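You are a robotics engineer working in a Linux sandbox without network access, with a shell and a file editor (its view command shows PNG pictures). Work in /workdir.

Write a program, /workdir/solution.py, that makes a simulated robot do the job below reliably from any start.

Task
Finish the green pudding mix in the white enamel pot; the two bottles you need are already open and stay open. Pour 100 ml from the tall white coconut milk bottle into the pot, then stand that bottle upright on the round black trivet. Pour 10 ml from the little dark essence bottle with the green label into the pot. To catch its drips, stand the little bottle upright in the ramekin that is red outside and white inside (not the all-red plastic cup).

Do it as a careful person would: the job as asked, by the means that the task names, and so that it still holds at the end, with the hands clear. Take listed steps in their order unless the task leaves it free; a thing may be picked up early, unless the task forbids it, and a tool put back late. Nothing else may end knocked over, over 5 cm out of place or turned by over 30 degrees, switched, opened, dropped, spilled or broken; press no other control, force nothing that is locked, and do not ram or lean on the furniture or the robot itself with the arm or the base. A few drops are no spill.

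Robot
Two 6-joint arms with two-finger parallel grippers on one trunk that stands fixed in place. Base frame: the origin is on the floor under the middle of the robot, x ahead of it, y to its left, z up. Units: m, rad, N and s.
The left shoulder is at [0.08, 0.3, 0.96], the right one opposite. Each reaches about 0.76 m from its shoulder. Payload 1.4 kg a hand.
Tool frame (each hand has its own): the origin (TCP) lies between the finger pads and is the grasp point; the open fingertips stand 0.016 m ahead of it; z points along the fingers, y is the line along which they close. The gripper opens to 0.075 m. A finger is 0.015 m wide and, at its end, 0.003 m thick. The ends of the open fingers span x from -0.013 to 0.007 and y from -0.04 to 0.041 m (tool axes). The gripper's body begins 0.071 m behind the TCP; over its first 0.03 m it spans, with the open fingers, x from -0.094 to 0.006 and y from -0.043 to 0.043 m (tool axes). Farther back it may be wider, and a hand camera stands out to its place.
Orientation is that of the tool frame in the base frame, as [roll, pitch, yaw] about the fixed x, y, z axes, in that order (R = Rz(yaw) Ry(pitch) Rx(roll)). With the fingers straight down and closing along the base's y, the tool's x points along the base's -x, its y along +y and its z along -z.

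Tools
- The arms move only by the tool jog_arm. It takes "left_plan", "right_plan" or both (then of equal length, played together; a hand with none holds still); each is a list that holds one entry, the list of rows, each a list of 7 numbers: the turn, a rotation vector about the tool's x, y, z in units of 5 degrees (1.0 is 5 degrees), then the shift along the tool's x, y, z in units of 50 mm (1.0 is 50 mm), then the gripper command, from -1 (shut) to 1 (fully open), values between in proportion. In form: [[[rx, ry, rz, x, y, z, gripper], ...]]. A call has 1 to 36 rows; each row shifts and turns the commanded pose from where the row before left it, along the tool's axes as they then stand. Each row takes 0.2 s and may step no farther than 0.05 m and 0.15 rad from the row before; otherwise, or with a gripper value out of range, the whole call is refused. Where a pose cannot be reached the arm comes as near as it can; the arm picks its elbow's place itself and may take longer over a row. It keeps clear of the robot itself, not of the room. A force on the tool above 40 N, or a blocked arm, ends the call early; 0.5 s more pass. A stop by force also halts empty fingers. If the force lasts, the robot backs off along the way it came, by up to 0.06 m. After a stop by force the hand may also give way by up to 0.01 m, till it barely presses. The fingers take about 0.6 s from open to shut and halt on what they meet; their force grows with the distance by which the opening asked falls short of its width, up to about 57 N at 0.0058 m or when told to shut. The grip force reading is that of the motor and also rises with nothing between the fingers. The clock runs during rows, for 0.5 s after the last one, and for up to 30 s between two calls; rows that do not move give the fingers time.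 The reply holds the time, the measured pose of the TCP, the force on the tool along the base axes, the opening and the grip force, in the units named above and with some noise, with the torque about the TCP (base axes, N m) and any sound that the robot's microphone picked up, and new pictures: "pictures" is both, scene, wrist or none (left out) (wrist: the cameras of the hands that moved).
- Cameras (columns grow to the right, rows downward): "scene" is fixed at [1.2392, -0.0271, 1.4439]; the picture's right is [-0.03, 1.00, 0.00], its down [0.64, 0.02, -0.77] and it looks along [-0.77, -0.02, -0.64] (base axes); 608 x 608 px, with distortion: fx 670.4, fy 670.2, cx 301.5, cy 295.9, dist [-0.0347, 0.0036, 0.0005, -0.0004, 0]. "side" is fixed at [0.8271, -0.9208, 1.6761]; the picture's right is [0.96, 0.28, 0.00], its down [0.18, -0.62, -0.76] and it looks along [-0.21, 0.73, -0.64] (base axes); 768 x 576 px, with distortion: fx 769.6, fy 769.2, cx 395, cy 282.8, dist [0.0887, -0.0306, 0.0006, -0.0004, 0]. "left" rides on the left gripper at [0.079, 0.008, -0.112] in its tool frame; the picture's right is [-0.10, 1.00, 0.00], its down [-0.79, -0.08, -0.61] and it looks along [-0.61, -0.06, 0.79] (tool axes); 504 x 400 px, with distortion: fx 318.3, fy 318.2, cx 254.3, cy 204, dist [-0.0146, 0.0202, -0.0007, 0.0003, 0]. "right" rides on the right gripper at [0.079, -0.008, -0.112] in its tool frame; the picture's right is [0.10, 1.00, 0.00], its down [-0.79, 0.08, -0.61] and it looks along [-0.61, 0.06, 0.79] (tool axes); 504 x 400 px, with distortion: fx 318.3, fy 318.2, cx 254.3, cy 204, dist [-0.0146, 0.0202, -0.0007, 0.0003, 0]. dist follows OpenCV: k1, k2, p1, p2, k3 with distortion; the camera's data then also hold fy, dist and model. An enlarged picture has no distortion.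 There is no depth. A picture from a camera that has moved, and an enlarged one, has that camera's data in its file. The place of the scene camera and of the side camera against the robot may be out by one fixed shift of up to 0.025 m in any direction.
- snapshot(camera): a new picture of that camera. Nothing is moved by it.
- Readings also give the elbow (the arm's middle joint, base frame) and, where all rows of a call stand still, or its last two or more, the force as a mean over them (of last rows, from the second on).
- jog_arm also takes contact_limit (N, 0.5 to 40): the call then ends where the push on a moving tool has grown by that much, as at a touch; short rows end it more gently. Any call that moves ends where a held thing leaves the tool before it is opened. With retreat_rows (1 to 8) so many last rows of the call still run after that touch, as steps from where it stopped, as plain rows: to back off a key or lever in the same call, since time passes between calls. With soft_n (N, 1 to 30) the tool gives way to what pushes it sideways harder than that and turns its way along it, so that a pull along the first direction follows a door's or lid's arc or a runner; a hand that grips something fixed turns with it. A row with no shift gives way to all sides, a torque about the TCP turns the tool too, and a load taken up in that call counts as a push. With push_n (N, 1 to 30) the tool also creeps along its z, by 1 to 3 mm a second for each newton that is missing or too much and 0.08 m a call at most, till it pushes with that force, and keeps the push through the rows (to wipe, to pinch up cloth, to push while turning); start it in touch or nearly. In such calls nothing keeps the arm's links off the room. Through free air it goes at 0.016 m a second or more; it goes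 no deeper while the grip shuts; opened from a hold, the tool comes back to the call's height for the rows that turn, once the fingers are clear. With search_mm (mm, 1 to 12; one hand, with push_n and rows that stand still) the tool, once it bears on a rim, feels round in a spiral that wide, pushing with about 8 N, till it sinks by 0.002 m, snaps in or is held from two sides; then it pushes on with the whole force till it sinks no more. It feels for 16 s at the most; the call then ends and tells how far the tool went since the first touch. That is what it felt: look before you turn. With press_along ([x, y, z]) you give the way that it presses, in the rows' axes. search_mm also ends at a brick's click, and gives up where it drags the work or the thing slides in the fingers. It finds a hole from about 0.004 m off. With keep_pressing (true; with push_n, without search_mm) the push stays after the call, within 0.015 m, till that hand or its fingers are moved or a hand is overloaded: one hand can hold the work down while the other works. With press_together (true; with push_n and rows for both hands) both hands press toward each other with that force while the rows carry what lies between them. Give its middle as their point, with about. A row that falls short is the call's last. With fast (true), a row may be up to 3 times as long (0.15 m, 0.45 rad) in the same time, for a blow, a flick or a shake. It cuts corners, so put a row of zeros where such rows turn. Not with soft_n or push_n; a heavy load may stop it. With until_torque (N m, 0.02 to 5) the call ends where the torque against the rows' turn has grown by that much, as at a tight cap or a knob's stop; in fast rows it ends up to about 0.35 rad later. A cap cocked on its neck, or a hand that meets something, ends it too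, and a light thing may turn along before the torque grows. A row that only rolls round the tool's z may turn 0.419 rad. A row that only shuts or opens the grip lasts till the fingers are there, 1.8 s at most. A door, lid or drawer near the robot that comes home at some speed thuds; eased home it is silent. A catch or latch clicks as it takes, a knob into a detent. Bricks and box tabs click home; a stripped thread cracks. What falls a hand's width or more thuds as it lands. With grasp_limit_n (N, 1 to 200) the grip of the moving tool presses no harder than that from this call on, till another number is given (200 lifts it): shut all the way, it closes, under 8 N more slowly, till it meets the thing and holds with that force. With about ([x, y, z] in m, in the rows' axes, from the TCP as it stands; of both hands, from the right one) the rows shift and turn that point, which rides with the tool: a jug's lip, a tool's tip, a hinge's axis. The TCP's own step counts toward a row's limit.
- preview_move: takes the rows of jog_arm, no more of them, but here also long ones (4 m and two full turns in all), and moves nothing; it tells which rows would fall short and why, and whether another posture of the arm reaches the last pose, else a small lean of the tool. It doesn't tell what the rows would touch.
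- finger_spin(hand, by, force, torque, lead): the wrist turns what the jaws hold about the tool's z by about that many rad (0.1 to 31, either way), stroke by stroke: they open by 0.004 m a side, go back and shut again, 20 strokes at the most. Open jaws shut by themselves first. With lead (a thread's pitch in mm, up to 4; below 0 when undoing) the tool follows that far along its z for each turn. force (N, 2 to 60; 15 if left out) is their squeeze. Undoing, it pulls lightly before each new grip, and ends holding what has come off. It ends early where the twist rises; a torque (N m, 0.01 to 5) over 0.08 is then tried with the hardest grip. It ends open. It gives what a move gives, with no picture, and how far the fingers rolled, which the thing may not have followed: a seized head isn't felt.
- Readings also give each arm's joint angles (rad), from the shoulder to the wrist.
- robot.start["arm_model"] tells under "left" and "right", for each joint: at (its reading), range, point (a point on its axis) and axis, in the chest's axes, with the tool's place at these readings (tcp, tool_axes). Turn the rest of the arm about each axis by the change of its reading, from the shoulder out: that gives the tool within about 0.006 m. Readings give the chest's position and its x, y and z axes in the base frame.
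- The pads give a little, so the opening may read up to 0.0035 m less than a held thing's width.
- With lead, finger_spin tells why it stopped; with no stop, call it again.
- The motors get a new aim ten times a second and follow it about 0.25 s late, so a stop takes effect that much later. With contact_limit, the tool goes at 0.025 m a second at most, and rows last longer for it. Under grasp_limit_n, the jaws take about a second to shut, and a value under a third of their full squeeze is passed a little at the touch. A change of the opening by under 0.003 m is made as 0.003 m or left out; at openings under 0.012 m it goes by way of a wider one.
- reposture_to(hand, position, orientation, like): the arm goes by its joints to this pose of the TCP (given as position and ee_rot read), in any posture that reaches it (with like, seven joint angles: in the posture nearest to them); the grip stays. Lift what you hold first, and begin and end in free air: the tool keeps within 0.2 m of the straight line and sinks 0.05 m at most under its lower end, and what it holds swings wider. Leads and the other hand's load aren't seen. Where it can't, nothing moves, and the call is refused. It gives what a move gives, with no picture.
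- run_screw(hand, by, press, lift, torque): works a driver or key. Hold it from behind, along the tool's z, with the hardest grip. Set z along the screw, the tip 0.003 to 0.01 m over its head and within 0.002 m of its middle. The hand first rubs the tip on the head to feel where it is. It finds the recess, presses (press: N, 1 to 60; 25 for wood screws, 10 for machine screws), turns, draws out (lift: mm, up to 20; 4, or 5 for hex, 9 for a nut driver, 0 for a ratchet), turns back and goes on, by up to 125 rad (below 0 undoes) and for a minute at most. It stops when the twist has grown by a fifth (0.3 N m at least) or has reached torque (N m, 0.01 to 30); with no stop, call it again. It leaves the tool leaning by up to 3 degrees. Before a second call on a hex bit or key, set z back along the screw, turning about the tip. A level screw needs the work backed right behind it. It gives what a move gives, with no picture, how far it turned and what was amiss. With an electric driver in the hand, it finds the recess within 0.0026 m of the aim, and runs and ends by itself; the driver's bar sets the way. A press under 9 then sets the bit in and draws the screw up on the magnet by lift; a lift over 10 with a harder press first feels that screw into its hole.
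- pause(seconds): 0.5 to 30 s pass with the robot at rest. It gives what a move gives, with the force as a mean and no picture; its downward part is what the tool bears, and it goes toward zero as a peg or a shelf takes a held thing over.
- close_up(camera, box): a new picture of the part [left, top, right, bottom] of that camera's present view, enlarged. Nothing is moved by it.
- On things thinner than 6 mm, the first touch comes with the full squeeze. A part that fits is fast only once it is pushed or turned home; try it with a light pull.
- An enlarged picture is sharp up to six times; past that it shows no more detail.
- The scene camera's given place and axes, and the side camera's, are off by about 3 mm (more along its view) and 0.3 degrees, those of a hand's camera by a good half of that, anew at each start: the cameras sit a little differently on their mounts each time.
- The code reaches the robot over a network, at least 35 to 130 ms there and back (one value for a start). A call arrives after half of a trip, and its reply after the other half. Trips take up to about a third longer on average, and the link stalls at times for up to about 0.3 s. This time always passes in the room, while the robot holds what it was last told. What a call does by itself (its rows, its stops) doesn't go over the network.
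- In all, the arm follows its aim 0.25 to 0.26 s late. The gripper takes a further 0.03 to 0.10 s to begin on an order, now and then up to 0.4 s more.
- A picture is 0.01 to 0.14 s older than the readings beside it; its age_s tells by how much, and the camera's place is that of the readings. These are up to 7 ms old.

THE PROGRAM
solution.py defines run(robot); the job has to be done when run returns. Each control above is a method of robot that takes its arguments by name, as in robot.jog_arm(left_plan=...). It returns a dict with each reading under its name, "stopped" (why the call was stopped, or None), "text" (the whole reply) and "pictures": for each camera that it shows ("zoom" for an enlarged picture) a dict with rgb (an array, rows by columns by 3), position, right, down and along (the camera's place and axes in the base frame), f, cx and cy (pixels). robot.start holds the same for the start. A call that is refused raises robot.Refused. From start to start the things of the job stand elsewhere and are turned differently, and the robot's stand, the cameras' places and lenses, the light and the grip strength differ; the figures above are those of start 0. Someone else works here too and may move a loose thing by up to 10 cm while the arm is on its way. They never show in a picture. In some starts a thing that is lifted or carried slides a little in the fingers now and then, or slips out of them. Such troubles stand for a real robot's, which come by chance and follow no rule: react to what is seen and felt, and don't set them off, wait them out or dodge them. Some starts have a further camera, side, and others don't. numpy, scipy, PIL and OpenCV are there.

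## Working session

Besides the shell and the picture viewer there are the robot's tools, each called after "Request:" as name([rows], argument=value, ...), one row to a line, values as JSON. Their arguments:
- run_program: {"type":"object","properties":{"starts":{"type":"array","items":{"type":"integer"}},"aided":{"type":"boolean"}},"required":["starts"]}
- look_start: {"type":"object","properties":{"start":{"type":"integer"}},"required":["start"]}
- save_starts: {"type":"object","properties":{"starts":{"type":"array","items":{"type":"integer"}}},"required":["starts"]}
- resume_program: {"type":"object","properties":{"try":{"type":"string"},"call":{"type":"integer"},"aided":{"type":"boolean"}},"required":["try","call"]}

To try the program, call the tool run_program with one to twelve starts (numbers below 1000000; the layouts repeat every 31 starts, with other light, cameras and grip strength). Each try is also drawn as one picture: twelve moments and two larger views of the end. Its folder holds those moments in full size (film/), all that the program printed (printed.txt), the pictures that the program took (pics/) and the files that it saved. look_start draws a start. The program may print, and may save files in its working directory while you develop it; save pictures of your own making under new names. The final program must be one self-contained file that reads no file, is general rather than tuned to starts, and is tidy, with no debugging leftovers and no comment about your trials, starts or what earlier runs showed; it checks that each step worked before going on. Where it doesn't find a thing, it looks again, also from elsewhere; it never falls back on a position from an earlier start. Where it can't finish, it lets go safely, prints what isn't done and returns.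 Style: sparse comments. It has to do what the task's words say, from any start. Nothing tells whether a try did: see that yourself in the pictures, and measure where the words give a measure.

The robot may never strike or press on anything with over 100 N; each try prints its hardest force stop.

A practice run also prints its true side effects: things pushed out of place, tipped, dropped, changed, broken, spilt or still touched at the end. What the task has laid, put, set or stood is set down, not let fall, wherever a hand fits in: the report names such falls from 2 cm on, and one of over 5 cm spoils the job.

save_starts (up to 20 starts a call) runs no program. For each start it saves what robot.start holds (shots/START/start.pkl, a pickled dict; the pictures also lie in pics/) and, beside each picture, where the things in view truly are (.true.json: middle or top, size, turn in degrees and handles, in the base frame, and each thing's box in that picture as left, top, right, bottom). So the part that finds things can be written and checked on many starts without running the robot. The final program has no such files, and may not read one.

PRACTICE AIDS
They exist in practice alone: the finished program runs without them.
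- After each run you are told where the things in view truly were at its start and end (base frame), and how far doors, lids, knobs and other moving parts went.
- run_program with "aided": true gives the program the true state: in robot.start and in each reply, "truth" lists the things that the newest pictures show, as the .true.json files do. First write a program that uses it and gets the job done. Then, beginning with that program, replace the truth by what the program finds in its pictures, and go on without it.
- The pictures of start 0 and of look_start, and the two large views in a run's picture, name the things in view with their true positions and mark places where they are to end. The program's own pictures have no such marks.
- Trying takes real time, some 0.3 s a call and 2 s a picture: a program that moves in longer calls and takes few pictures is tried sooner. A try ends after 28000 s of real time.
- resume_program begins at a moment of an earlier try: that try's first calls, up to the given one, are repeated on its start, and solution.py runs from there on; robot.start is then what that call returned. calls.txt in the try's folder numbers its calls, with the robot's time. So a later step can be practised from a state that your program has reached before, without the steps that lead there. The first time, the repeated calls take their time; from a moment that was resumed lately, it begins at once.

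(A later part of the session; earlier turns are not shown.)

```bash
cd /workdir; python3 - <<'E'
import json,pickle,numpy as np,glob
import scipy, cv2, PIL
print(np.__version__, scipy.__version__, cv2.__version__, PIL.__version__)
names=['coconut milk bottle','enamel pot','trivet','pandan essence bottle','ramekin']
for s in range(40):
    d=pickle.load(open(f'shots/{s}/start.pkl','rb'))
    T={}
    for f in glob.glob(f'shots/{s}/pics/*.true.json'):
        for t in json.load(open(f))['things']:
            if 'centre' in t: T[t['name']]=t
    print(s,list(d['pictures']),' | '.join(f"{T[n]['centre']} {T[n]['size']} {T[n]['yaw']}" if n in T else 'none' for n in names[:2]))
    print('      ',' | '.join(f"{T[n]['centre']} {T[n]['size']} {T[n]['yaw']}" if n in T else 'none' for n in names[2:]))
    print('      ', d['pictures']['scene']['position'], d['pictures']['scene']['along'], d['pictures']['scene']['f'],d['pictures']['side']['position'], d['chest position'], [n for n in T if n not in names])
E
python3 -c "import torch" ; python3 -c "import sklearn"; python3 -c "import matplotlib"; python3 -c "import numba"
```

```text
2.3.5 1.16.1 4.12.0 12.3.0
0 ['scene', 'right', 'left', 'side'] [0.706, -0.119, 0.859] [0.068, 0.068, 0.198] -64.0 | [0.722, 0.099, 0.806] [0.258, 0.21, 0.092] -45.0
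       [0.63, -0.282, 0.769] [0.18, 0.18, 0.018] 121.0 | [0.375, 0.162, 0.805] [0.035, 0.035, 0.09] 10.0 | [0.477, -0.008, 0.783] [0.09, 0.088, 0.046] -29.0
       [ 1.2392 -0.0271  1.4439] [-0.769  -0.0201 -0.6389] 670.4 [ 0.8271 -0.9208  1.6761] [0.0, 0.0, 0.9599] ['fluted pudding mould', 'gas knob', 'cartridge cover', 'cartridge lock', 'banana slice', 'lid']
1 ['scene', 'right', 'left', 'side'] [0.721, -0.028, 0.859] [0.068, 0.068, 0.198] -45.0 | [0.655, 0.188, 0.806] [0.258, 0.21, 0.092] -59.0
       [0.655, -0.216, 0.769] [0.18, 0.18, 0.018] -127.0 | [0.337, 0.264, 0.805] [0.035, 0.035, 0.09] 165.0 | [0.373, 0.137, 0.783] [0.09, 0.088, 0.046] -1.0
       [ 1.0618 -0.3472  1.4928] [-0.5948  0.4113 -0.6907] 598.0 [ 0.35   -0.4769  1.6508] [-0.0, -0.0001, 0.96] ['fluted pudding mould', 'lid', 'banana slice', 'gas knob', 'cartridge lock', 'cartridge cover']
2 ['scene', 'right', 'left', 'side'] [0.757, -0.064, 0.859] [0.068, 0.068, 0.198] -45.0 | [0.678, 0.172, 0.806] [0.258, 0.21, 0.092] -34.0
       [0.581, -0.134, 0.769] [0.18, 0.18, 0.018] 150.0 | [0.362, 0.086, 0.805] [0.035, 0.035, 0.09] 113.0 | [0.389, -0.035, 0.783] [0.09, 0.088, 0.046] 59.0
       [0.9278 0.3261 1.652 ] [-0.4323 -0.3307 -0.8389] 573.0 [ 0.101  -0.5198  1.9325] [0.0001, -0.0002, 0.9598] ['fluted pudding mould', 'lid', 'gas knob', 'banana slice', 'cartridge lock', 'cartridge cover', 'gas cartridge']
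3 ['scene', 'right', 'left', 'side'] [0.721, -0.099, 0.859] [0.068, 0.068, 0.198] -45.0 | [0.631, 0.112, 0.806] [0.258, 0.21, 0.092] 40.0
       [0.559, -0.22, 0.769] [0.18, 0.18, 0.018] 54.0 | [0.39, 0.093, 0.805] [0.035, 0.035, 0.09] 65.0 | [0.322, -0.011, 0.783] [0.09, 0.088, 0.046] 69.0
       [ 0.736  -0.4873  1.6096] [-0.2924  0.5362 -0.7918] 603.6 [1.2183 0.0758 1.3955] [0.0002, 0.0, 0.96] ['fluted pudding mould', 'lid', 'banana slice', 'gas knob', 'cartridge lock', 'cartridge cover']
4 ['scene', 'right', 'left', 'side'] [0.649, 0.023, 0.859] [0.068, 0.068, 0.198] 47.0 | [0.722, 0.17, 0.806] [0.258, 0.21, 0.092] -45.0
       [0.636, -0.214, 0.769] [0.18, 0.18, 0.018] 39.0 | [0.385, 0.114, 0.805] [0.035, 0.035, 0.09] 153.0 | [0.476, -0.011, 0.783] [0.09, 0.088, 0.046] -136.0
       [ 0.7884 -0.4537  1.598 ] [-0.2594  0.5322 -0.8059] 605.0 [1.0238 0.3002 1.598 ] [-0.0, -0.0, 0.96] ['fluted pudding mould', 'lid', 'gas knob', 'banana slice', 'cartridge lock', 'cartridge cover']
5 ['scene', 'right', 'left', 'side'] [0.721, -0.028, 0.859] [0.068, 0.068, 0.198] -45.0 | [0.665, 0.132, 0.806] [0.258, 0.21, 0.092] 46.0
       [0.557, -0.102, 0.769] [0.18, 0.18, 0.018] -46.0 | [0.358, 0.208, 0.805] [0.035, 0.035, 0.09] -146.0 | [0.383, -0.011, 0.783] [0.09, 0.088, 0.046] -124.0
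       [ 0.9081 -0.2504  1.6016] [-0.4954  0.3824 -0.78  ] 687.1 [ 1.317  -0.5553  2.1514] [-0.0, -0.0001, 0.96] ['fluted pudding mould', 'lid', 'banana slice', 'gas knob', 'cartridge lock', 'cartridge cover']
6 ['scene', 'right', 'left', 'side'] [0.721, -0.099, 0.859] [0.068, 0.068, 0.198] -45.0 | [0.687, 0.134, 0.806] [0.258, 0.21, 0.092] -45.0
       [0.656, -0.252, 0.769] [0.18, 0.18, 0.018] -35.0 | [0.34, 0.112, 0.805] [0.035, 0.035, 0.09] 140.0 | [0.484, -0.035, 0.783] [0.09, 0.088, 0.046] -41.0
       [ 0.7364 -0.6118  1.5213] [-0.2292  0.6651 -0.7107] 636.4 [ 1.1661 -0.0123  1.5419] [-0.0, -0.0, 0.9601] ['fluted pudding mould', 'lid', 'banana slice', 'gas knob', 'cartridge lock', 'cartridge cover']
7 ['scene', 'right', 'left', 'side'] [0.59, -0.23, 0.859] [0.068, 0.068, 0.198] -90.0 | [0.702, -0.028, 0.806] [0.258, 0.21, 0.092] -96.0
       [0.406, -0.107, 0.769] [0.18, 0.18, 0.018] 103.0 | [0.475, 0.27, 0.805] [0.035, 0.035, 0.09] 43.0 | [0.347, 0.12, 0.783] [0.09, 0.088, 0.046] 3.0
       [0.8426 0.3105 1.6776] [-0.4692 -0.3718 -0.801 ] 565.4 [ 0.8509 -0.488   1.5592] [0.0002, 0.0001, 0.96] ['ladle', 'fluted pudding mould', 'gas knob', 'lid', 'spoon', 'cartridge cover', 'cartridge lock']
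8 ['scene', 'right', 'left', 'side'] [0.721, -0.099, 0.859] [0.068, 0.068, 0.198] -45.0 | [0.687, 0.134, 0.806] [0.258, 0.21, 0.092] -45.0
       [0.52, -0.157, 0.769] [0.18, 0.18, 0.018] -127.0 | [0.349, 0.111, 0.805] [0.035, 0.035, 0.09] -93.0 | [0.441, 0.035, 0.783] [0.09, 0.088, 0.046] 109.0
       [ 0.9658 -0.1429  1.6301] [-0.5436  0.1874 -0.8182] 618.1 [ 0.1161 -0.3184  1.6315] [0.0001, -0.0, 0.9599] ['fluted pudding mould', 'lid', 'banana slice', 'gas knob', 'cartridge lock', 'cartridge cover', 'gas cartridge']
9 ['scene', 'right', 'left', 'side'] [0.686, -0.064, 0.859] [0.068, 0.068, 0.198] -45.0 | [0.652, 0.17, 0.806] [0.258, 0.21, 0.092] -45.0
       [0.636, -0.263, 0.769] [0.18, 0.18, 0.018] -32.0 | [0.446, 0.11, 0.805] [0.035, 0.035, 0.09] -99.0 | [0.366, -0.013, 0.783] [0.09, 0.088, 0.046] -2.0
       [ 0.9155 -0.5925  1.4825] [-0.4147  0.6285 -0.658 ] 624.2 [ 1.4992 -0.2142  1.6862] [-0.0002, -0.0001, 0.96] ['fluted pudding mould', 'lid', 'banana slice', 'plate for the banana slices']
10 ['scene', 'right', 'left', 'side'] [0.757, -0.064, 0.859] [0.068, 0.068, 0.198] -45.0 | [0.722, 0.17, 0.806] [0.258, 0.21, 0.092] -45.0
       [0.698, -0.285, 0.769] [0.18, 0.18, 0.018] 157.0 | [0.455, 0.103, 0.805] [0.035, 0.035, 0.09] -160.0 | [0.552, 0.035, 0.783] [0.09, 0.088, 0.046] -177.0
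       [ 1.1371 -0.3828  1.4977] [-0.5989  0.3984 -0.6947] 606.5 [ 0.2418 -0.5227  1.5633] [-0.0001, 0.0001, 0.9598] ['fluted pudding mould', 'lid', 'gas knob', 'banana slice', 'cartridge lock', 'cartridge cover', 'gas cartridge']
11 ['scene', 'right', 'left', 'side'] [0.766, -0.093, 0.859] [0.068, 0.068, 0.198] -51.0 | [0.758, 0.134, 0.806] [0.258, 0.21, 0.092] -45.0
       [0.654, -0.213, 0.769] [0.18, 0.18, 0.018] 34.0 | [0.549, 0.064, 0.805] [0.035, 0.035, 0.09] -9.0 | [0.441, -0.006, 0.783] [0.09, 0.088, 0.046] 127.0
       [ 0.8183 -0.4647  1.6175] [-0.2657  0.5198 -0.8119] 592.4 [0.7147 0.5921 1.5727] [0.0002, 0.0001, 0.96] ['fluted pudding mould', 'gas knob', 'cartridge cover', 'cartridge lock', 'lid', 'banana slice']
12 ['scene', 'right', 'left', 'side'] [0.721, -0.099, 0.859] [0.068, 0.068, 0.198] -45.0 | [0.636, 0.129, 0.806] [0.258, 0.21, 0.092] -53.0
       [0.528, -0.124, 0.769] [0.18, 0.18, 0.018] 122.0 | [0.375, 0.173, 0.805] [0.035, 0.035, 0.09] 83.0 | [0.322, 0.052, 0.783] [0.09, 0.088, 0.046] 132.0
       [ 0.9355 -0.7265  1.7411] [-0.372   0.6296 -0.6821] 791.3 [ 1.048  -0.094   1.5624] [0.0001, -0.0001, 0.96] ['fluted pudding mould', 'lid', 'banana slice', 'gas knob', 'cartridge lock', 'cartridge cover']
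13 ['scene', 'right', 'left', 'side'] [0.792, -0.099, 0.859] [0.068, 0.068, 0.198] -45.0 | [0.758, 0.134, 0.806] [0.258, 0.21, 0.092] -45.0
       [0.67, -0.245, 0.769] [0.18, 0.18, 0.018] 166.0 | [0.391, 0.088, 0.805] [0.035, 0.035, 0.09] -79.0 | [0.408, -0.03, 0.783] [0.09, 0.088, 0.046] 117.0
       [ 1.0969 -0.3691  1.5126] [-0.5694  0.4128 -0.7109] 626.7 [0.6861 0.6044 1.5846] [-0.0, 0.0001, 0.9601] ['fluted pudding mould', 'gas knob', 'cartridge cover', 'cartridge lock', 'lid', 'banana slice']
14 ['scene', 'right', 'left', 'side'] [0.721, -0.099, 0.859] [0.068, 0.068, 0.198] -45.0 | [0.687, 0.134, 0.806] [0.258, 0.21, 0.092] -45.0
       [0.624, -0.243, 0.769] [0.18, 0.18, 0.018] -152.0 | [0.368, 0.15, 0.805] [0.035, 0.035, 0.09] -6.0 | [0.455, -0.056, 0.783] [0.09, 0.088, 0.046] 25.0
       [1.0767 0.0654 1.6057] [-0.5904 -0.1366 -0.7955] 596.6 [ 1.2201 -0.6048  1.6964] [0.0001, 0.0, 0.96] ['fluted pudding mould', 'lid', 'banana slice', 'gas knob', 'cartridge lock', 'cartridge cover']
15 ['scene', 'right', 'left', 'side'] [0.757, -0.064, 0.859] [0.068, 0.068, 0.198] -45.0 | [0.722, 0.17, 0.806] [0.258, 0.21, 0.092] -45.0
       [0.603, -0.129, 0.769] [0.18, 0.18, 0.018] -55.0 | [0.482, 0.153, 0.805] [0.035, 0.035, 0.09] 52.0 | [0.33, 0.053, 0.783] [0.09, 0.088, 0.046] 150.0
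       [ 0.939  -0.4416  1.5518] [-0.4341  0.5512 -0.7126] 618.8 [ 1.3081 -0.8728  2.0419] [0.0001, 0.0, 0.96] ['fluted pudding mould', 'lid', 'gas knob', 'banana slice', 'cartridge lock', 'cartridge cover']
16 ['scene', 'right', 'left', 'side'] [0.716, -0.031, 0.859] [0.068, 0.068, 0.198] -143.0 | [0.611, 0.109, 0.806] [0.258, 0.21, 0.092] 53.0
       [0.617, -0.251, 0.769] [0.18, 0.18, 0.018] 51.0 | [0.332, 0.083, 0.805] [0.035, 0.035, 0.09] 110.0 | [0.426, -0.072, 0.783] [0.09, 0.088, 0.046] -121.0
       [ 0.9988 -0.4183  1.5027] [-0.5531  0.456  -0.6972] 610.2 [ 1.4501 -0.8024  1.9623] [-0.0001, -0.0001, 0.96] ['fluted pudding mould', 'lid', 'banana slice', 'gas knob', 'cartridge lock', 'cartridge cover']
17 ['scene', 'right', 'left', 'side'] [0.629, -0.046, 0.859] [0.068, 0.068, 0.198] -40.0 | [0.687, 0.134, 0.806] [0.258, 0.21, 0.092] -45.0
       [0.542, -0.219, 0.769] [0.18, 0.18, 0.018] -134.0 | [0.497, 0.073, 0.805] [0.035, 0.035, 0.09] 17.0 | [0.356, 0.041, 0.783] [0.09, 0.088, 0.046] -40.0
       [ 1.1112 -0.2864  1.4232] [-0.7216  0.3569 -0.5932] 654.1 [ 1.6863 -0.5815  1.8037] [0.0001, 0.0, 0.96] ['fluted pudding mould', 'lid', 'banana slice', 'gas knob', 'cartridge lock', 'cartridge cover']
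18 ['scene', 'right', 'left', 'side'] [0.721, -0.099, 0.859] [0.068, 0.068, 0.198] -45.0 | [0.661, 0.101, 0.806] [0.258, 0.21, 0.092] -47.0
       [0.503, -0.154, 0.769] [0.18, 0.18, 0.018] 31.0 | [0.474, 0.052, 0.805] [0.035, 0.035, 0.09] -2.0 | [0.303, 0.08, 0.783] [0.09, 0.088, 0.046] 86.0
       [ 1.4564 -0.3133  1.5498] [-0.8223  0.2317 -0.5197] 791.3 [ 0.783  -0.6311  1.3849] [-0.0001, 0.0001, 0.96] ['fluted pudding mould', 'lid', 'banana slice', 'gas knob', 'cartridge lock', 'cartridge cover']
19 ['scene', 'right', 'left', 'side'] [0.64, -0.18, 0.859] [0.068, 0.068, 0.198] -90.0 | [0.741, 0.02, 0.806] [0.258, 0.21, 0.092] -102.0
       [0.459, -0.133, 0.769] [0.18, 0.18, 0.018] 60.0 | [0.483, 0.258, 0.805] [0.035, 0.035, 0.09] 132.0 | [0.409, 0.139, 0.783] [0.09, 0.088, 0.046] 171.0
       [ 0.8464 -0.4068  1.6287] [-0.3996  0.4207 -0.8144] 595.4 [0.9043 0.3204 1.646 ] [-0.0001, -0.0001, 0.96] ['ladle', 'fluted pudding mould', 'gas knob', 'spoon', 'lid']
20 ['scene', 'right', 'left', 'side'] [0.721, -0.028, 0.859] [0.068, 0.068, 0.198] -45.0 | [0.687, 0.205, 0.806] [0.258, 0.21, 0.092] -45.0
       [0.589, -0.156, 0.769] [0.18, 0.18, 0.018] 1.0 | [0.34, 0.142, 0.805] [0.035, 0.035, 0.09] 98.0 | [0.491, 0.032, 0.783] [0.09, 0.088, 0.046] 105.0
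       [ 0.3256 -0.3933  1.6555] [ 0.125   0.5722 -0.8106] 547.2 [ 0.9635 -0.0896  1.6551] [-0.0001, 0.0002, 0.9599] ['fluted pudding mould', 'lid', 'banana slice', 'gas knob', 'cartridge lock', 'cartridge cover']
21 ['scene', 'right', 'left', 'side'] [0.721, -0.099, 0.859] [0.068, 0.068, 0.198] -45.0 | [0.653, 0.081, 0.806] [0.258, 0.21, 0.092] 46.0
       [0.545, -0.175, 0.769] [0.18, 0.18, 0.018] 130.0 | [0.443, 0.004, 0.805] [0.035, 0.035, 0.09] 109.0 | [0.35, -0.035, 0.783] [0.09, 0.088, 0.046] -145.0
       [ 1.1909 -0.1294  1.4093] [-0.8056  0.0981 -0.5842] 698.7 [ 1.0584 -0.8329  1.5849] [0.0001, -0.0001, 0.9599] ['fluted pudding mould', 'lid', 'banana slice', 'gas knob', 'cartridge lock', 'cartridge cover']
22 ['scene', 'right', 'left', 'side'] [0.757, -0.134, 0.859] [0.068, 0.068, 0.198] -45.0 | [0.722, 0.099, 0.806] [0.258, 0.21, 0.092] -45.0
       [0.523, -0.204, 0.769] [0.18, 0.18, 0.018] 136.0 | [0.342, 0.187, 0.805] [0.035, 0.035, 0.09] 125.0 | [0.465, -0.018, 0.783] [0.09, 0.088, 0.046] -20.0
       [0.9102 0.3097 1.6898] [-0.4244 -0.3023 -0.8535] 594.7 [ 1.2951 -0.5706  1.6301] [0.0001, 0.0001, 0.96] ['fluted pudding mould', 'gas knob', 'cartridge cover', 'cartridge lock', 'lid', 'banana slice']
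23 ['scene', 'right', 'left', 'side'] [0.721, -0.099, 0.859] [0.068, 0.068, 0.198] -45.0 | [0.66, 0.091, 0.806] [0.258, 0.21, 0.092] 38.0
       none | [0.397, 0.138, 0.805] [0.035, 0.035, 0.09] 67.0 | [0.342, -0.023, 0.783] [0.09, 0.088, 0.046] -111.0
       [ 1.343  -0.6214  1.651 ] [-0.6317  0.4676 -0.6183] 791.3 [ 1.1265 -1.023   2.0959] [-0.0001, -0.0001, 0.9601] ['fluted pudding mould', 'lid', 'banana slice', 'gas knob', 'cartridge lock', 'cartridge cover']
24 ['scene', 'right', 'left', 'side'] [0.686, -0.064, 0.859] [0.068, 0.068, 0.198] -45.0 | [0.652, 0.17, 0.806] [0.258, 0.21, 0.092] -45.0
       [0.47, -0.101, 0.769] [0.18, 0.18, 0.018] -58.0 | [0.468, 0.099, 0.805] [0.035, 0.035, 0.09] -122.0 | [0.234, 0.08, 0.783] [0.09, 0.088, 0.046] 46.0
       [ 0.5565 -0.4365  1.6984] [-0.1688  0.5162 -0.8397] 538.1 [0.7073 0.5221 1.6988] [-0.0003, -0.0001, 0.9598] ['fluted pudding mould', 'lid', 'banana slice', 'plate for the banana slices', 'gas knob']
25 ['scene', 'right', 'left', 'side'] [0.686, -0.064, 0.859] [0.068, 0.068, 0.198] -45.0 | [0.603, 0.136, 0.806] [0.258, 0.21, 0.092] 56.0
       [0.597, -0.24, 0.769] [0.18, 0.18, 0.018] -125.0 | [0.277, 0.13, 0.805] [0.035, 0.035, 0.09] -6.0 | [0.387, 0.025, 0.783] [0.09, 0.088, 0.046] -129.0
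       [ 0.9263 -0.1647  1.7048] [-0.5167  0.175  -0.8381] 611.1 [ 0.7869 -0.831   2.3174] [0.0001, 0.0003, 0.96] ['fluted pudding mould', 'lid', 'banana slice', 'plate for the banana slices']
26 ['scene', 'right', 'left', 'side'] [0.757, -0.134, 0.859] [0.068, 0.068, 0.198] -45.0 | [0.722, 0.099, 0.806] [0.258, 0.21, 0.092] -45.0
       [0.615, -0.233, 0.769] [0.18, 0.18, 0.018] -45.0 | [0.361, 0.008, 0.805] [0.035, 0.035, 0.09] 152.0 | [0.486, -0.139, 0.783] [0.09, 0.088, 0.046] -124.0
       [0.3226 0.487  1.6473] [ 0.1843 -0.6434 -0.743 ] 528.7 [0.9965 0.2091 1.6449] [-0.0001, 0.0002, 0.9599] ['fluted pudding mould', 'gas knob', 'cartridge cover', 'cartridge lock', 'banana slice', 'lid']
27 ['scene', 'right', 'left', 'side'] [0.757, -0.134, 0.859] [0.068, 0.068, 0.198] -45.0 | [0.683, 0.064, 0.806] [0.258, 0.21, 0.092] -153.0
       none | [0.395, 0.124, 0.805] [0.035, 0.035, 0.09] -44.0 | [0.452, -0.039, 0.783] [0.09, 0.088, 0.046] -103.0
       [0.2554 0.4374 1.6771] [ 0.2793 -0.5073 -0.8153] 591.6 [1.0605 0.0812 1.6748] [0.0002, -0.0, 0.9599] ['fluted pudding mould', 'cartridge cover', 'cartridge lock', 'banana slice', 'lid', 'plate for the banana slices']
28 ['scene', 'right', 'left', 'side'] [0.686, -0.064, 0.859] [0.068, 0.068, 0.198] -45.0 | [0.614, 0.157, 0.806] [0.258, 0.21, 0.092] -28.0
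       [0.571, -0.177, 0.769] [0.18, 0.18, 0.018] 63.0 | [0.298, 0.063, 0.805] [0.035, 0.035, 0.09] 10.0 | [0.433, 0.019, 0.783] [0.09, 0.088, 0.046] -151.0
       [ 0.8978 -0.4881  1.4979] [-0.4423  0.5885 -0.6768] 634.4 [ 1.5954 -0.5842  1.9464] [-0.0, 0.0, 0.9602] ['fluted pudding mould', 'lid', 'banana slice', 'plate for the banana slices']
29 ['scene', 'right', 'left', 'side'] [0.47, -0.1, 0.859] [0.068, 0.068, 0.198] -131.0 | [0.7, -0.121, 0.806] [0.258, 0.21, 0.092] -135.0
       [0.403, 0.042, 0.769] [0.18, 0.18, 0.018] -142.0 | [0.602, 0.046, 0.805] [0.035, 0.035, 0.09] -148.0 | [0.547, 0.257, 0.783] [0.09, 0.088, 0.046] -103.0
       [ 0.6786 -0.5529  1.5843] [-0.2538  0.5791 -0.7748] 629.3 [ 1.0702 -0.0511  1.5856] [0.0001, -0.0001, 0.96] ['ladle', 'spoon', 'lid', 'measuring jug', 'kitchen scale', 'kitchen scale tare button', 'whisk']
30 ['scene', 'right', 'left', 'side'] [0.721, -0.099, 0.859] [0.068, 0.068, 0.198] -45.0 | [0.664, 0.094, 0.806] [0.258, 0.21, 0.092] 39.0
       [0.596, -0.235, 0.769] [0.18, 0.18, 0.018] -26.0 | [0.344, 0.19, 0.805] [0.035, 0.035, 0.09] -163.0 | [0.424, -0.038, 0.783] [0.09, 0.088, 0.046] -20.0
       [ 0.8536 -0.5308  1.4802] [-0.3681  0.6183 -0.6944] 615.9 [ 1.4328 -0.1514  1.6842] [0.0001, 0.0, 0.9602] ['fluted pudding mould', 'lid', 'banana slice', 'gas knob', 'cartridge lock', 'cartridge cover']
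31 ['scene', 'right', 'left', 'side'] [0.706, -0.119, 0.859] [0.068, 0.068, 0.198] -64.0 | [0.722, 0.099, 0.806] [0.258, 0.21, 0.092] -45.0
       [0.63, -0.282, 0.769] [0.18, 0.18, 0.018] 121.0 | [0.375, 0.162, 0.805] [0.035, 0.035, 0.09] 10.0 | [0.477, -0.008, 0.783] [0.09, 0.088, 0.046] -29.0
       [ 0.9677 -0.3648  1.6058] [-0.4297  0.4271 -0.7956] 588.3 [ 1.02   -0.9754  2.1447] [-0.0001, -0.0001, 0.9601] ['fluted pudding mould', 'gas knob', 'cartridge cover', 'cartridge lock', 'banana slice', 'lid']
32 ['scene', 'right', 'left', 'side'] [0.721, -0.028, 0.859] [0.068, 0.068, 0.198] -45.0 | [0.655, 0.188, 0.806] [0.258, 0.21, 0.092] -59.0
       [0.655, -0.216, 0.769] [0.18, 0.18, 0.018] -127.0 | [0.337, 0.264, 0.805] [0.035, 0.035, 0.09] 165.0 | [0.373, 0.137, 0.783] [0.09, 0.088, 0.046] -1.0
       [ 1.1096 -0.0073  1.5961] [-0.6498 -0.0065 -0.7601] 601.0 [ 0.2184 -0.3897  1.6771] [0.0, -0.0001, 0.96] ['fluted pudding mould', 'lid', 'gas knob', 'banana slice', 'cartridge lock', 'cartridge cover', 'plate for the banana slices', 'gas cartridge']
33 ['scene', 'right', 'left', 'side'] [0.757, -0.064, 0.859] [0.068, 0.068, 0.198] -45.0 | [0.678, 0.172, 0.806] [0.258, 0.21, 0.092] -34.0
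       [0.581, -0.134, 0.769] [0.18, 0.18, 0.018] 150.0 | [0.362, 0.086, 0.805] [0.035, 0.035, 0.09] 113.0 | [0.389, -0.035, 0.783] [0.09, 0.088, 0.046] 59.0
       [0.8132 0.47   1.6411] [-0.3349 -0.4675 -0.8181] 635.4 [ 0.2009 -0.3497  1.6421] [-0.0001, 0.0001, 0.9601] ['fluted pudding mould', 'lid', 'gas knob', 'banana slice', 'cartridge lock', 'cartridge cover', 'gas cartridge']
34 ['scene', 'right', 'left', 'side'] [0.721, -0.099, 0.859] [0.068, 0.068, 0.198] -45.0 | [0.631, 0.112, 0.806] [0.258, 0.21, 0.092] 40.0
       [0.559, -0.22, 0.769] [0.18, 0.18, 0.018] 54.0 | [0.39, 0.093, 0.805] [0.035, 0.035, 0.09] 65.0 | [0.322, -0.011, 0.783] [0.09, 0.088, 0.046] 69.0
       [ 1.0413 -0.2562  1.5539] [-0.6354  0.2979 -0.7124] 676.6 [ 1.2654 -0.8794  2.0415] [-0.0, -0.0, 0.96] ['fluted pudding mould', 'lid', 'banana slice', 'gas knob', 'cartridge lock', 'cartridge cover']
35 ['scene', 'right', 'left', 'side'] [0.649, 0.023, 0.859] [0.068, 0.068, 0.198] 47.0 | [0.722, 0.17, 0.806] [0.258, 0.21, 0.092] -45.0
       [0.636, -0.214, 0.769] [0.18, 0.18, 0.018] 39.0 | [0.385, 0.114, 0.805] [0.035, 0.035, 0.09] 153.0 | [0.476, -0.011, 0.783] [0.09, 0.088, 0.046] -136.0
       [ 0.7378 -0.6237  1.4331] [-0.2224  0.7544 -0.6176] 597.2 [ 1.223  -0.0211  1.4326] [0.0, 0.0, 0.96] ['fluted pudding mould', 'lid', 'gas knob', 'banana slice', 'cartridge lock', 'cartridge cover']
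36 ['scene', 'right', 'left', 'side'] [0.721, -0.028, 0.859] [0.068, 0.068, 0.198] -45.0 | [0.665, 0.132, 0.806] [0.258, 0.21, 0.092] 46.0
       [0.557, -0.102, 0.769] [0.18, 0.18, 0.018] -46.0 | [0.358, 0.208, 0.805] [0.035, 0.035, 0.09] -146.0 | [0.383, -0.011, 0.783] [0.09, 0.088, 0.046] -124.0
       [ 0.9857 -0.692   1.7035] [-0.4138  0.6263 -0.6607] 791.3 [ 1.1084 -0.0334  1.4918] [-0.0, -0.0001, 0.96] ['fluted pudding mould', 'lid', 'banana slice', 'gas knob', 'cartridge lock', 'cartridge cover']
37 ['scene', 'right', 'left', 'side'] [0.721, -0.099, 0.859] [0.068, 0.068, 0.198] -45.0 | [0.687, 0.134, 0.806] [0.258, 0.21, 0.092] -45.0
       [0.656, -0.252, 0.769] [0.18, 0.18, 0.018] -35.0 | [0.34, 0.112, 0.805] [0.035, 0.035, 0.09] 140.0 | [0.484, -0.035, 0.783] [0.09, 0.088, 0.046] -41.0
       [ 0.8388 -0.3718  1.6776] [-0.3025  0.414  -0.8586] 603.3 [0.7488 0.4774 1.6785] [-0.0, 0.0, 0.96] ['fluted pudding mould', 'lid', 'banana slice', 'gas knob', 'cartridge lock', 'cartridge cover']
38 ['scene', 'right', 'left', 'side'] [0.59, -0.23, 0.859] [0.068, 0.068, 0.198] -90.0 | [0.702, -0.028, 0.806] [0.258, 0.21, 0.092] -96.0
       [0.406, -0.107, 0.769] [0.18, 0.18, 0.018] 103.0 | [0.475, 0.27, 0.805] [0.035, 0.035, 0.09] 43.0 | [0.347, 0.12, 0.783] [0.09, 0.088, 0.046] 3.0
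       [1.0437 0.178  1.5728] [-0.65   -0.2043 -0.7319] 658.3 [ 0.877  -0.5094  1.5213] [0.0001, 0.0, 0.9599] ['ladle', 'fluted pudding mould', 'gas knob', 'lid', 'spoon', 'cartridge cover']
39 ['scene', 'right', 'left', 'side'] [0.721, -0.099, 0.859] [0.068, 0.068, 0.198] -45.0 | [0.687, 0.134, 0.806] [0.258, 0.21, 0.092] -45.0
       [0.52, -0.157, 0.769] [0.18, 0.18, 0.018] -127.0 | [0.349, 0.111, 0.805] [0.035, 0.035, 0.09] -93.0 | [0.441, 0.035, 0.783] [0.09, 0.088, 0.046] 109.0
       [ 0.7738 -0.5406  1.4853] [-0.3174  0.6701 -0.671 ] 570.5 [0.9728 0.2932 1.6091] [-0.0001, 0.0002, 0.9601] ['fluted pudding mould', 'lid', 'banana slice', 'gas knob', 'cartridge lock', 'cartridge cover']Traceback (most recent call last):
  File "<string>", line 1, in <module>
    import torch
ModuleNotFoundError: No module named 'torch'
Traceback (most recent call last):
  File "<string>", line 1, in <module>
    import sklearn
ModuleNotFoundError: No module named 'sklearn'
Traceback (most recent call last):
  File "<string>", line 1, in <module>
    import matplotlib
ModuleNotFoundError: No module named 'matplotlib'
Traceback (most recent call last):
  File "<string>", line 1, in <module>
    import numba
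ModuleNotFoundError: No module named 'numba'
```

```bash
cd /workdir; mkdir -p dev; python3 - <<'E'
from PIL import Image, ImageDraw
for k in range(4):
    im=Image.new('RGB',(4*480,2*480))
    for i in range(8):
        s=k*8+i
        p=Image.open(f'shots/{s}/pics/000_scene.png').convert('RGB').resize((480,480),Image.LANCZOS)
        ImageDraw.Draw(p).text((5,5),str(s),fill=(255,255,0))
        im.paste(p,((i%4)*480,(i//4)*480))
    im.save(f'dev/scene_m{k}.png')
E
```

```text
(no output)
```

View /workdir/dev/scene_m0.png

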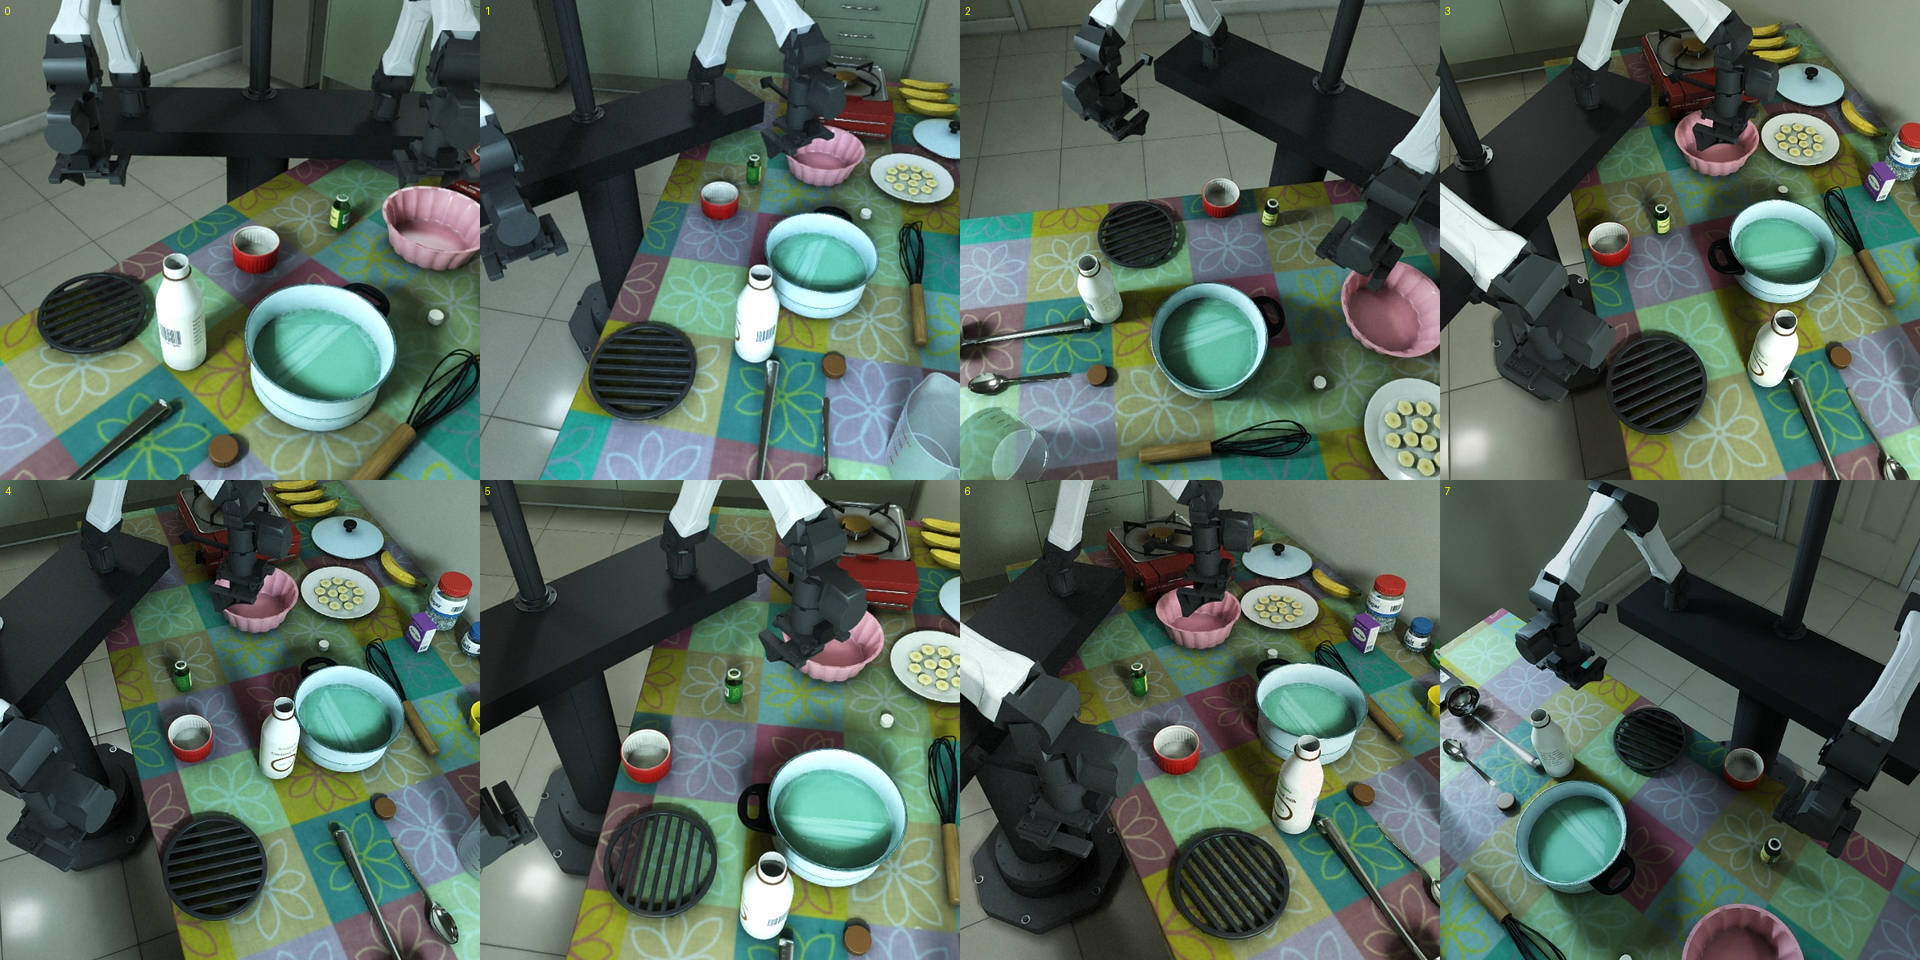

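View /workdir/dev/scene_m2.png

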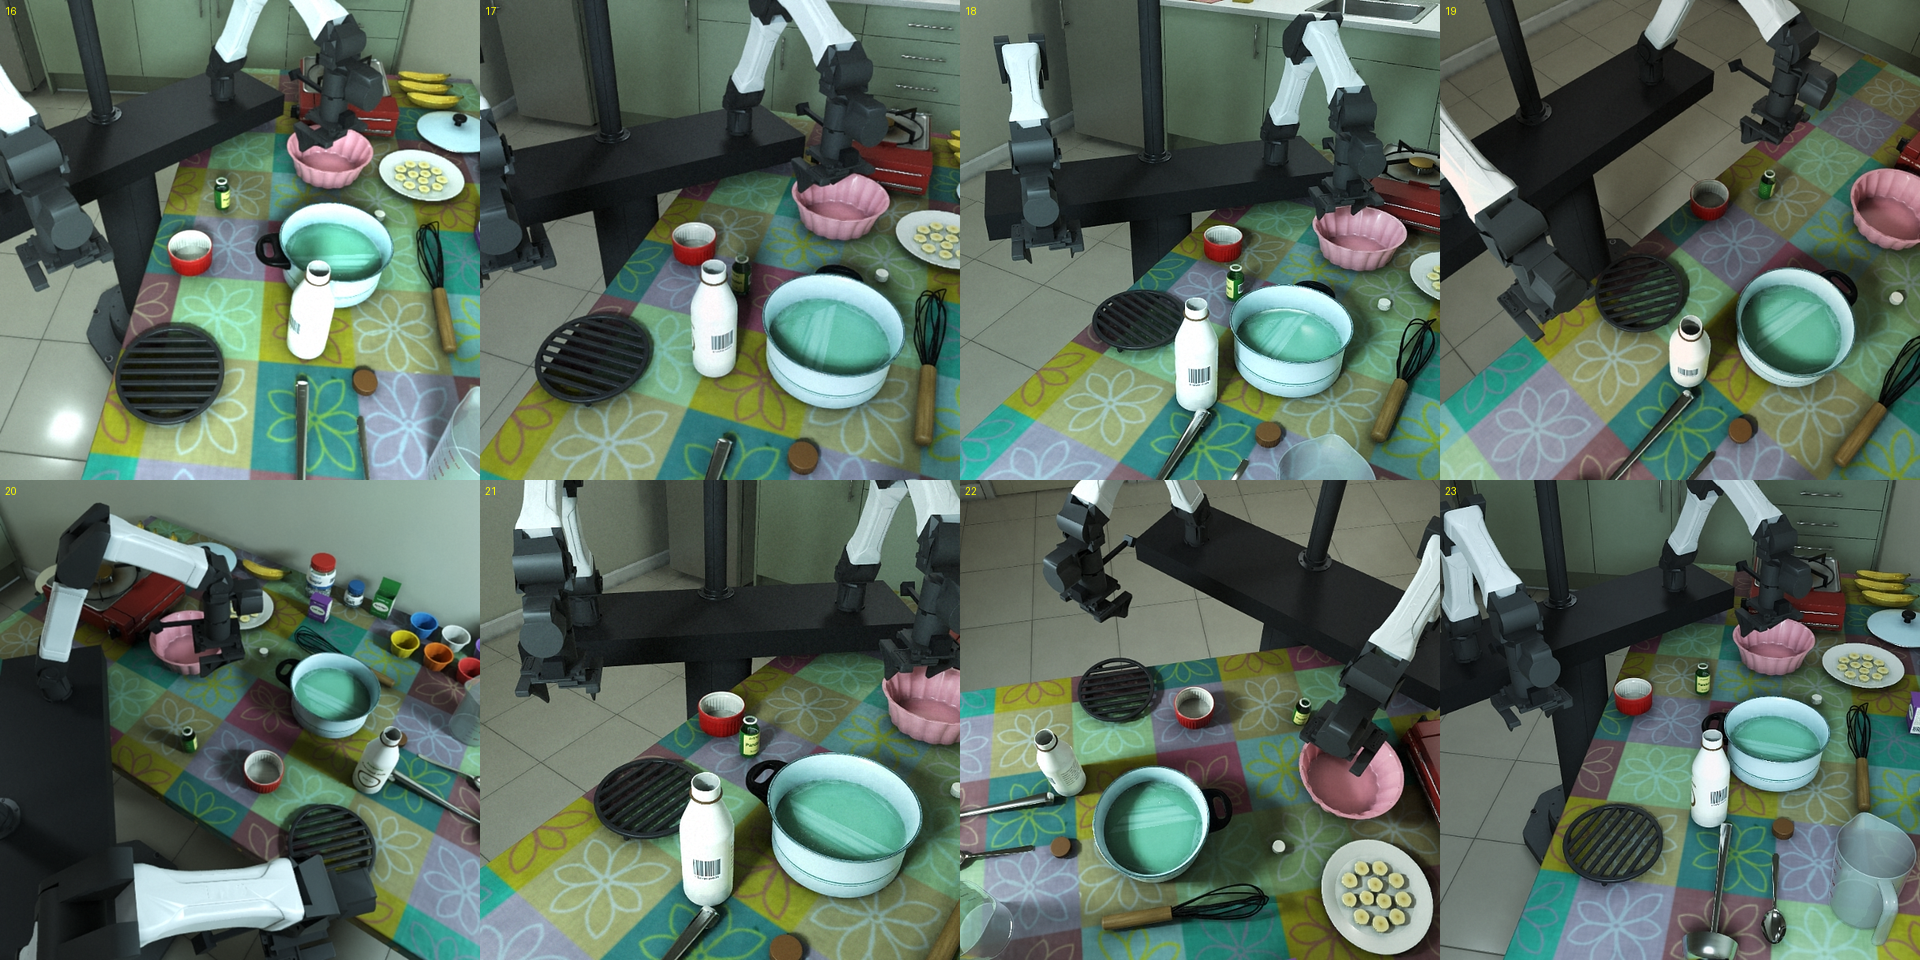

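View /workdir/dev/scene_m3.png

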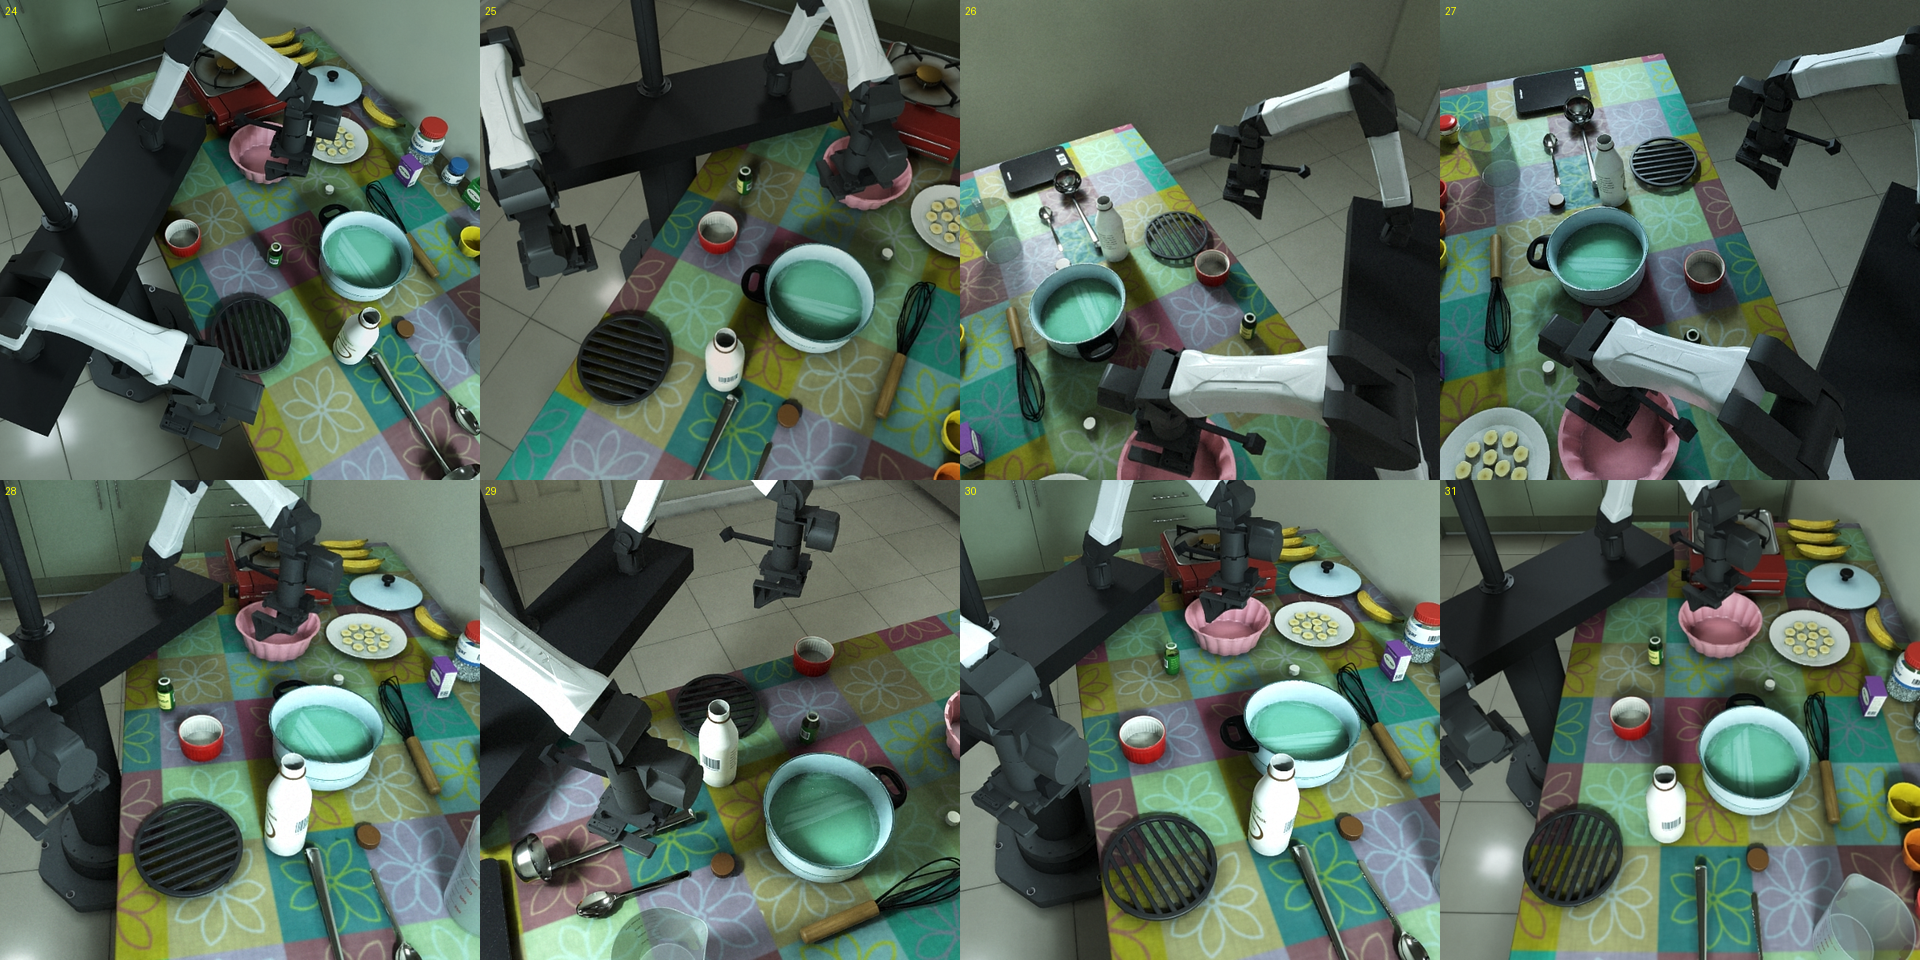

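```bash
cd /workdir; cat > dev/kin.py <<'E'
import numpy as np
from scipy.spatial.transform import Rotation as Rot
class Arm:
    def __init__(s, m, chest=(0,0,0.96)):
        s.idx=[i for i in range(7) if np.linalg.norm(m['axis'][i])>0.5]
        s.q0=np.array(m['at'])[s.idx]; s.rng=np.array(m['range'])[s.idx]
        s.pt=np.array(m['point'])[s.idx]+chest; s.ax=np.array(m['axis'])[s.idx]
        s.ax/=np.linalg.norm(s.ax,axis=1)[:,None]
        s.p0=np.array(m['tcp'])+chest
        s.R0=Rot.from_matrix(np.array(m['tool_axes']).T).as_matrix()
    def fk(s,q):
        R=np.eye(3);t=np.zeros(3);P=[];A=[]
        for i in range(6):
            P.append(R@s.pt[i]+t);A.append(R@s.ax[i])
            r=Rot.from_rotvec(s.ax[i]*(q[i]-s.q0[i])).as_matrix()
            t=t+R@(s.pt[i]-r@s.pt[i]);R=R@r
        return R@s.p0+t,R@s.R0,np.array(P),np.array(A)
E
python3 - <<'E'
import pickle,sys,numpy as np
sys.path.insert(0,'dev')
from kin import *
np.set_printoptions(precision=4,suppress=True)
for s in (0,5):
  d=pickle.load(open(f'shots/{s}/start.pkl','rb'))
  for h in ('left','right'):
    a=Arm(d['arm_model'][h])
    for q in ([0,0,0,0,np.pi/2,0],[0,np.pi/2,0.0,0,np.pi/2,0]):
        p,R,P,A=a.fk(np.array(q))
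        print(h,q,p);print(R);print(P);print(A)
    break
E
cat > solution.py <<'E'
import numpy as np, json, pickle
def run(robot):
    s=robot.start
    print(json.dumps(s['truth'])[:3000])
    T=json.loads(json.dumps(s['truth']))
    import glob
    print(type(s['truth']))
    r=robot.snapshot(camera='scene')
    print(r['text'], r.keys())
    for b in ([160,315,320,475],[400,235,465,300],[285,278,365,358],[300,350,510,560]):
        r=robot.close_up(camera='scene',box=b)
        print({k:(v if k!='rgb' else v.shape) for k,v in r['pictures']['zoom'].items()}, r.get('time_s'))
    r=robot.close_up(camera='side',box=[300,210,360,270])
    print({k:(v if k!='rgb' else v.shape) for k,v in r['pictures']['zoom'].items()}, r.get('time_s'))
    def show(r): print(r['text'])
    show(robot.jog_arm(right_plan=[[[0,0,0,0,0,0,1]]*2]))
    show(robot.jog_arm(right_plan=[[[0,0,0,0,0,-0.5,1]]*4]))
    show(robot.jog_arm(right_plan=[[[0,0,0,0,0,0,1]]*2]))
    show(robot.jog_arm(right_plan=[[[0,0,0,0,0,0,1]]*2]))
    for i in range(6):
        r=robot.jog_arm(right_plan=[[[0,0,0,0,0.02,0,1]]]); print(r['right_position'],r['time_s'])
    show(robot.preview_move(right_plan=[[[0,0,0,-10,0,0,1]]]))
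    show(robot.pause(seconds=1))
    r=robot.jog_arm(right_plan=[[[0,1,0,-0.3,0,0,1]]*10],pictures='both'); show(r)
    print(r['pictures'].keys())
E
```

```text
left [0, 0, 0, 0, 1.5707963267948966, 0] [0.0639 0.3    1.7092]
[[ 1.     -0.     -0.0002]
 [ 0.      1.      0.    ]
 [ 0.0002 -0.      1.    ]]
[[ 0.06    0.3     0.9191]
 [ 0.08    0.3     0.96  ]
 [ 0.08    0.3     1.2239]
 [ 0.0199  0.3     1.469 ]
 [-0.0196  0.3001  1.5429]
 [ 0.0198  0.3     1.5783]]
[[ 0.      0.     -1.    ]
 [-0.      1.      0.    ]
 [-0.      1.      0.    ]
 [-0.      1.      0.    ]
 [-1.     -0.     -0.0001]
 [ 0.0002 -0.     -1.    ]]
left [0, 1.5707963267948966, 0.0, 0, 1.5707963267948966, 0] [0.8292 0.3    0.9761]
[[ 0.0002 -0.0001  1.    ]
 [-0.      1.      0.0001]
 [-1.     -0.      0.0002]]
[[0.06   0.3    0.9191]
 [0.08   0.3    0.96  ]
 [0.3439 0.3    0.96  ]
 [0.589  0.3    1.0201]
 [0.6629 0.3001 1.0596]
 [0.6983 0.3    1.0202]]
[[ 0.      0.     -1.    ]
 [-0.      1.      0.    ]
 [-0.      1.     -0.    ]
 [-0.      1.     -0.    ]
 [-0.0001  0.      1.    ]
 [-1.     -0.0001 -0.0002]]
left [0, 0, 0, 0, 1.5707963267948966, 0] [0.0639 0.3    1.7092]
[[ 1.  0. -0.]
 [-0.  1. -0.]
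 [ 0.  0.  1.]]
[[ 0.06    0.3     0.9191]
 [ 0.08    0.3     0.96  ]
 [ 0.08    0.3     1.2239]
 [ 0.02    0.2999  1.4689]
 [-0.0196  0.3     1.5429]
 [ 0.02    0.3     1.5783]]
[[ 0.  0. -1.]
 [ 0.  1.  0.]
 [ 0.  1.  0.]
 [ 0.  1.  0.]
 [-1.  0.  0.]
 [ 0.  0. -1.]]
left [0, 1.5707963267948966, 0.0, 0, 1.5707963267948966, 0] [0.8292 0.2999 0.9761]
[[ 0.      0.0001  1.    ]
 [ 0.      1.     -0.0001]
 [-1.      0.      0.    ]]
[[0.06   0.3    0.9191]
 [0.08   0.3    0.96  ]
 [0.3439 0.3    0.96  ]
 [0.5889 0.2999 1.02  ]
 [0.6629 0.2999 1.0596]
 [0.6983 0.3    1.02  ]]
[[ 0.      0.     -1.    ]
 [ 0.      1.      0.    ]
 [ 0.      1.     -0.    ]
 [ 0.      1.     -0.    ]
 [ 0.     -0.      1.    ]
 [-1.      0.0001 -0.    ]]
```

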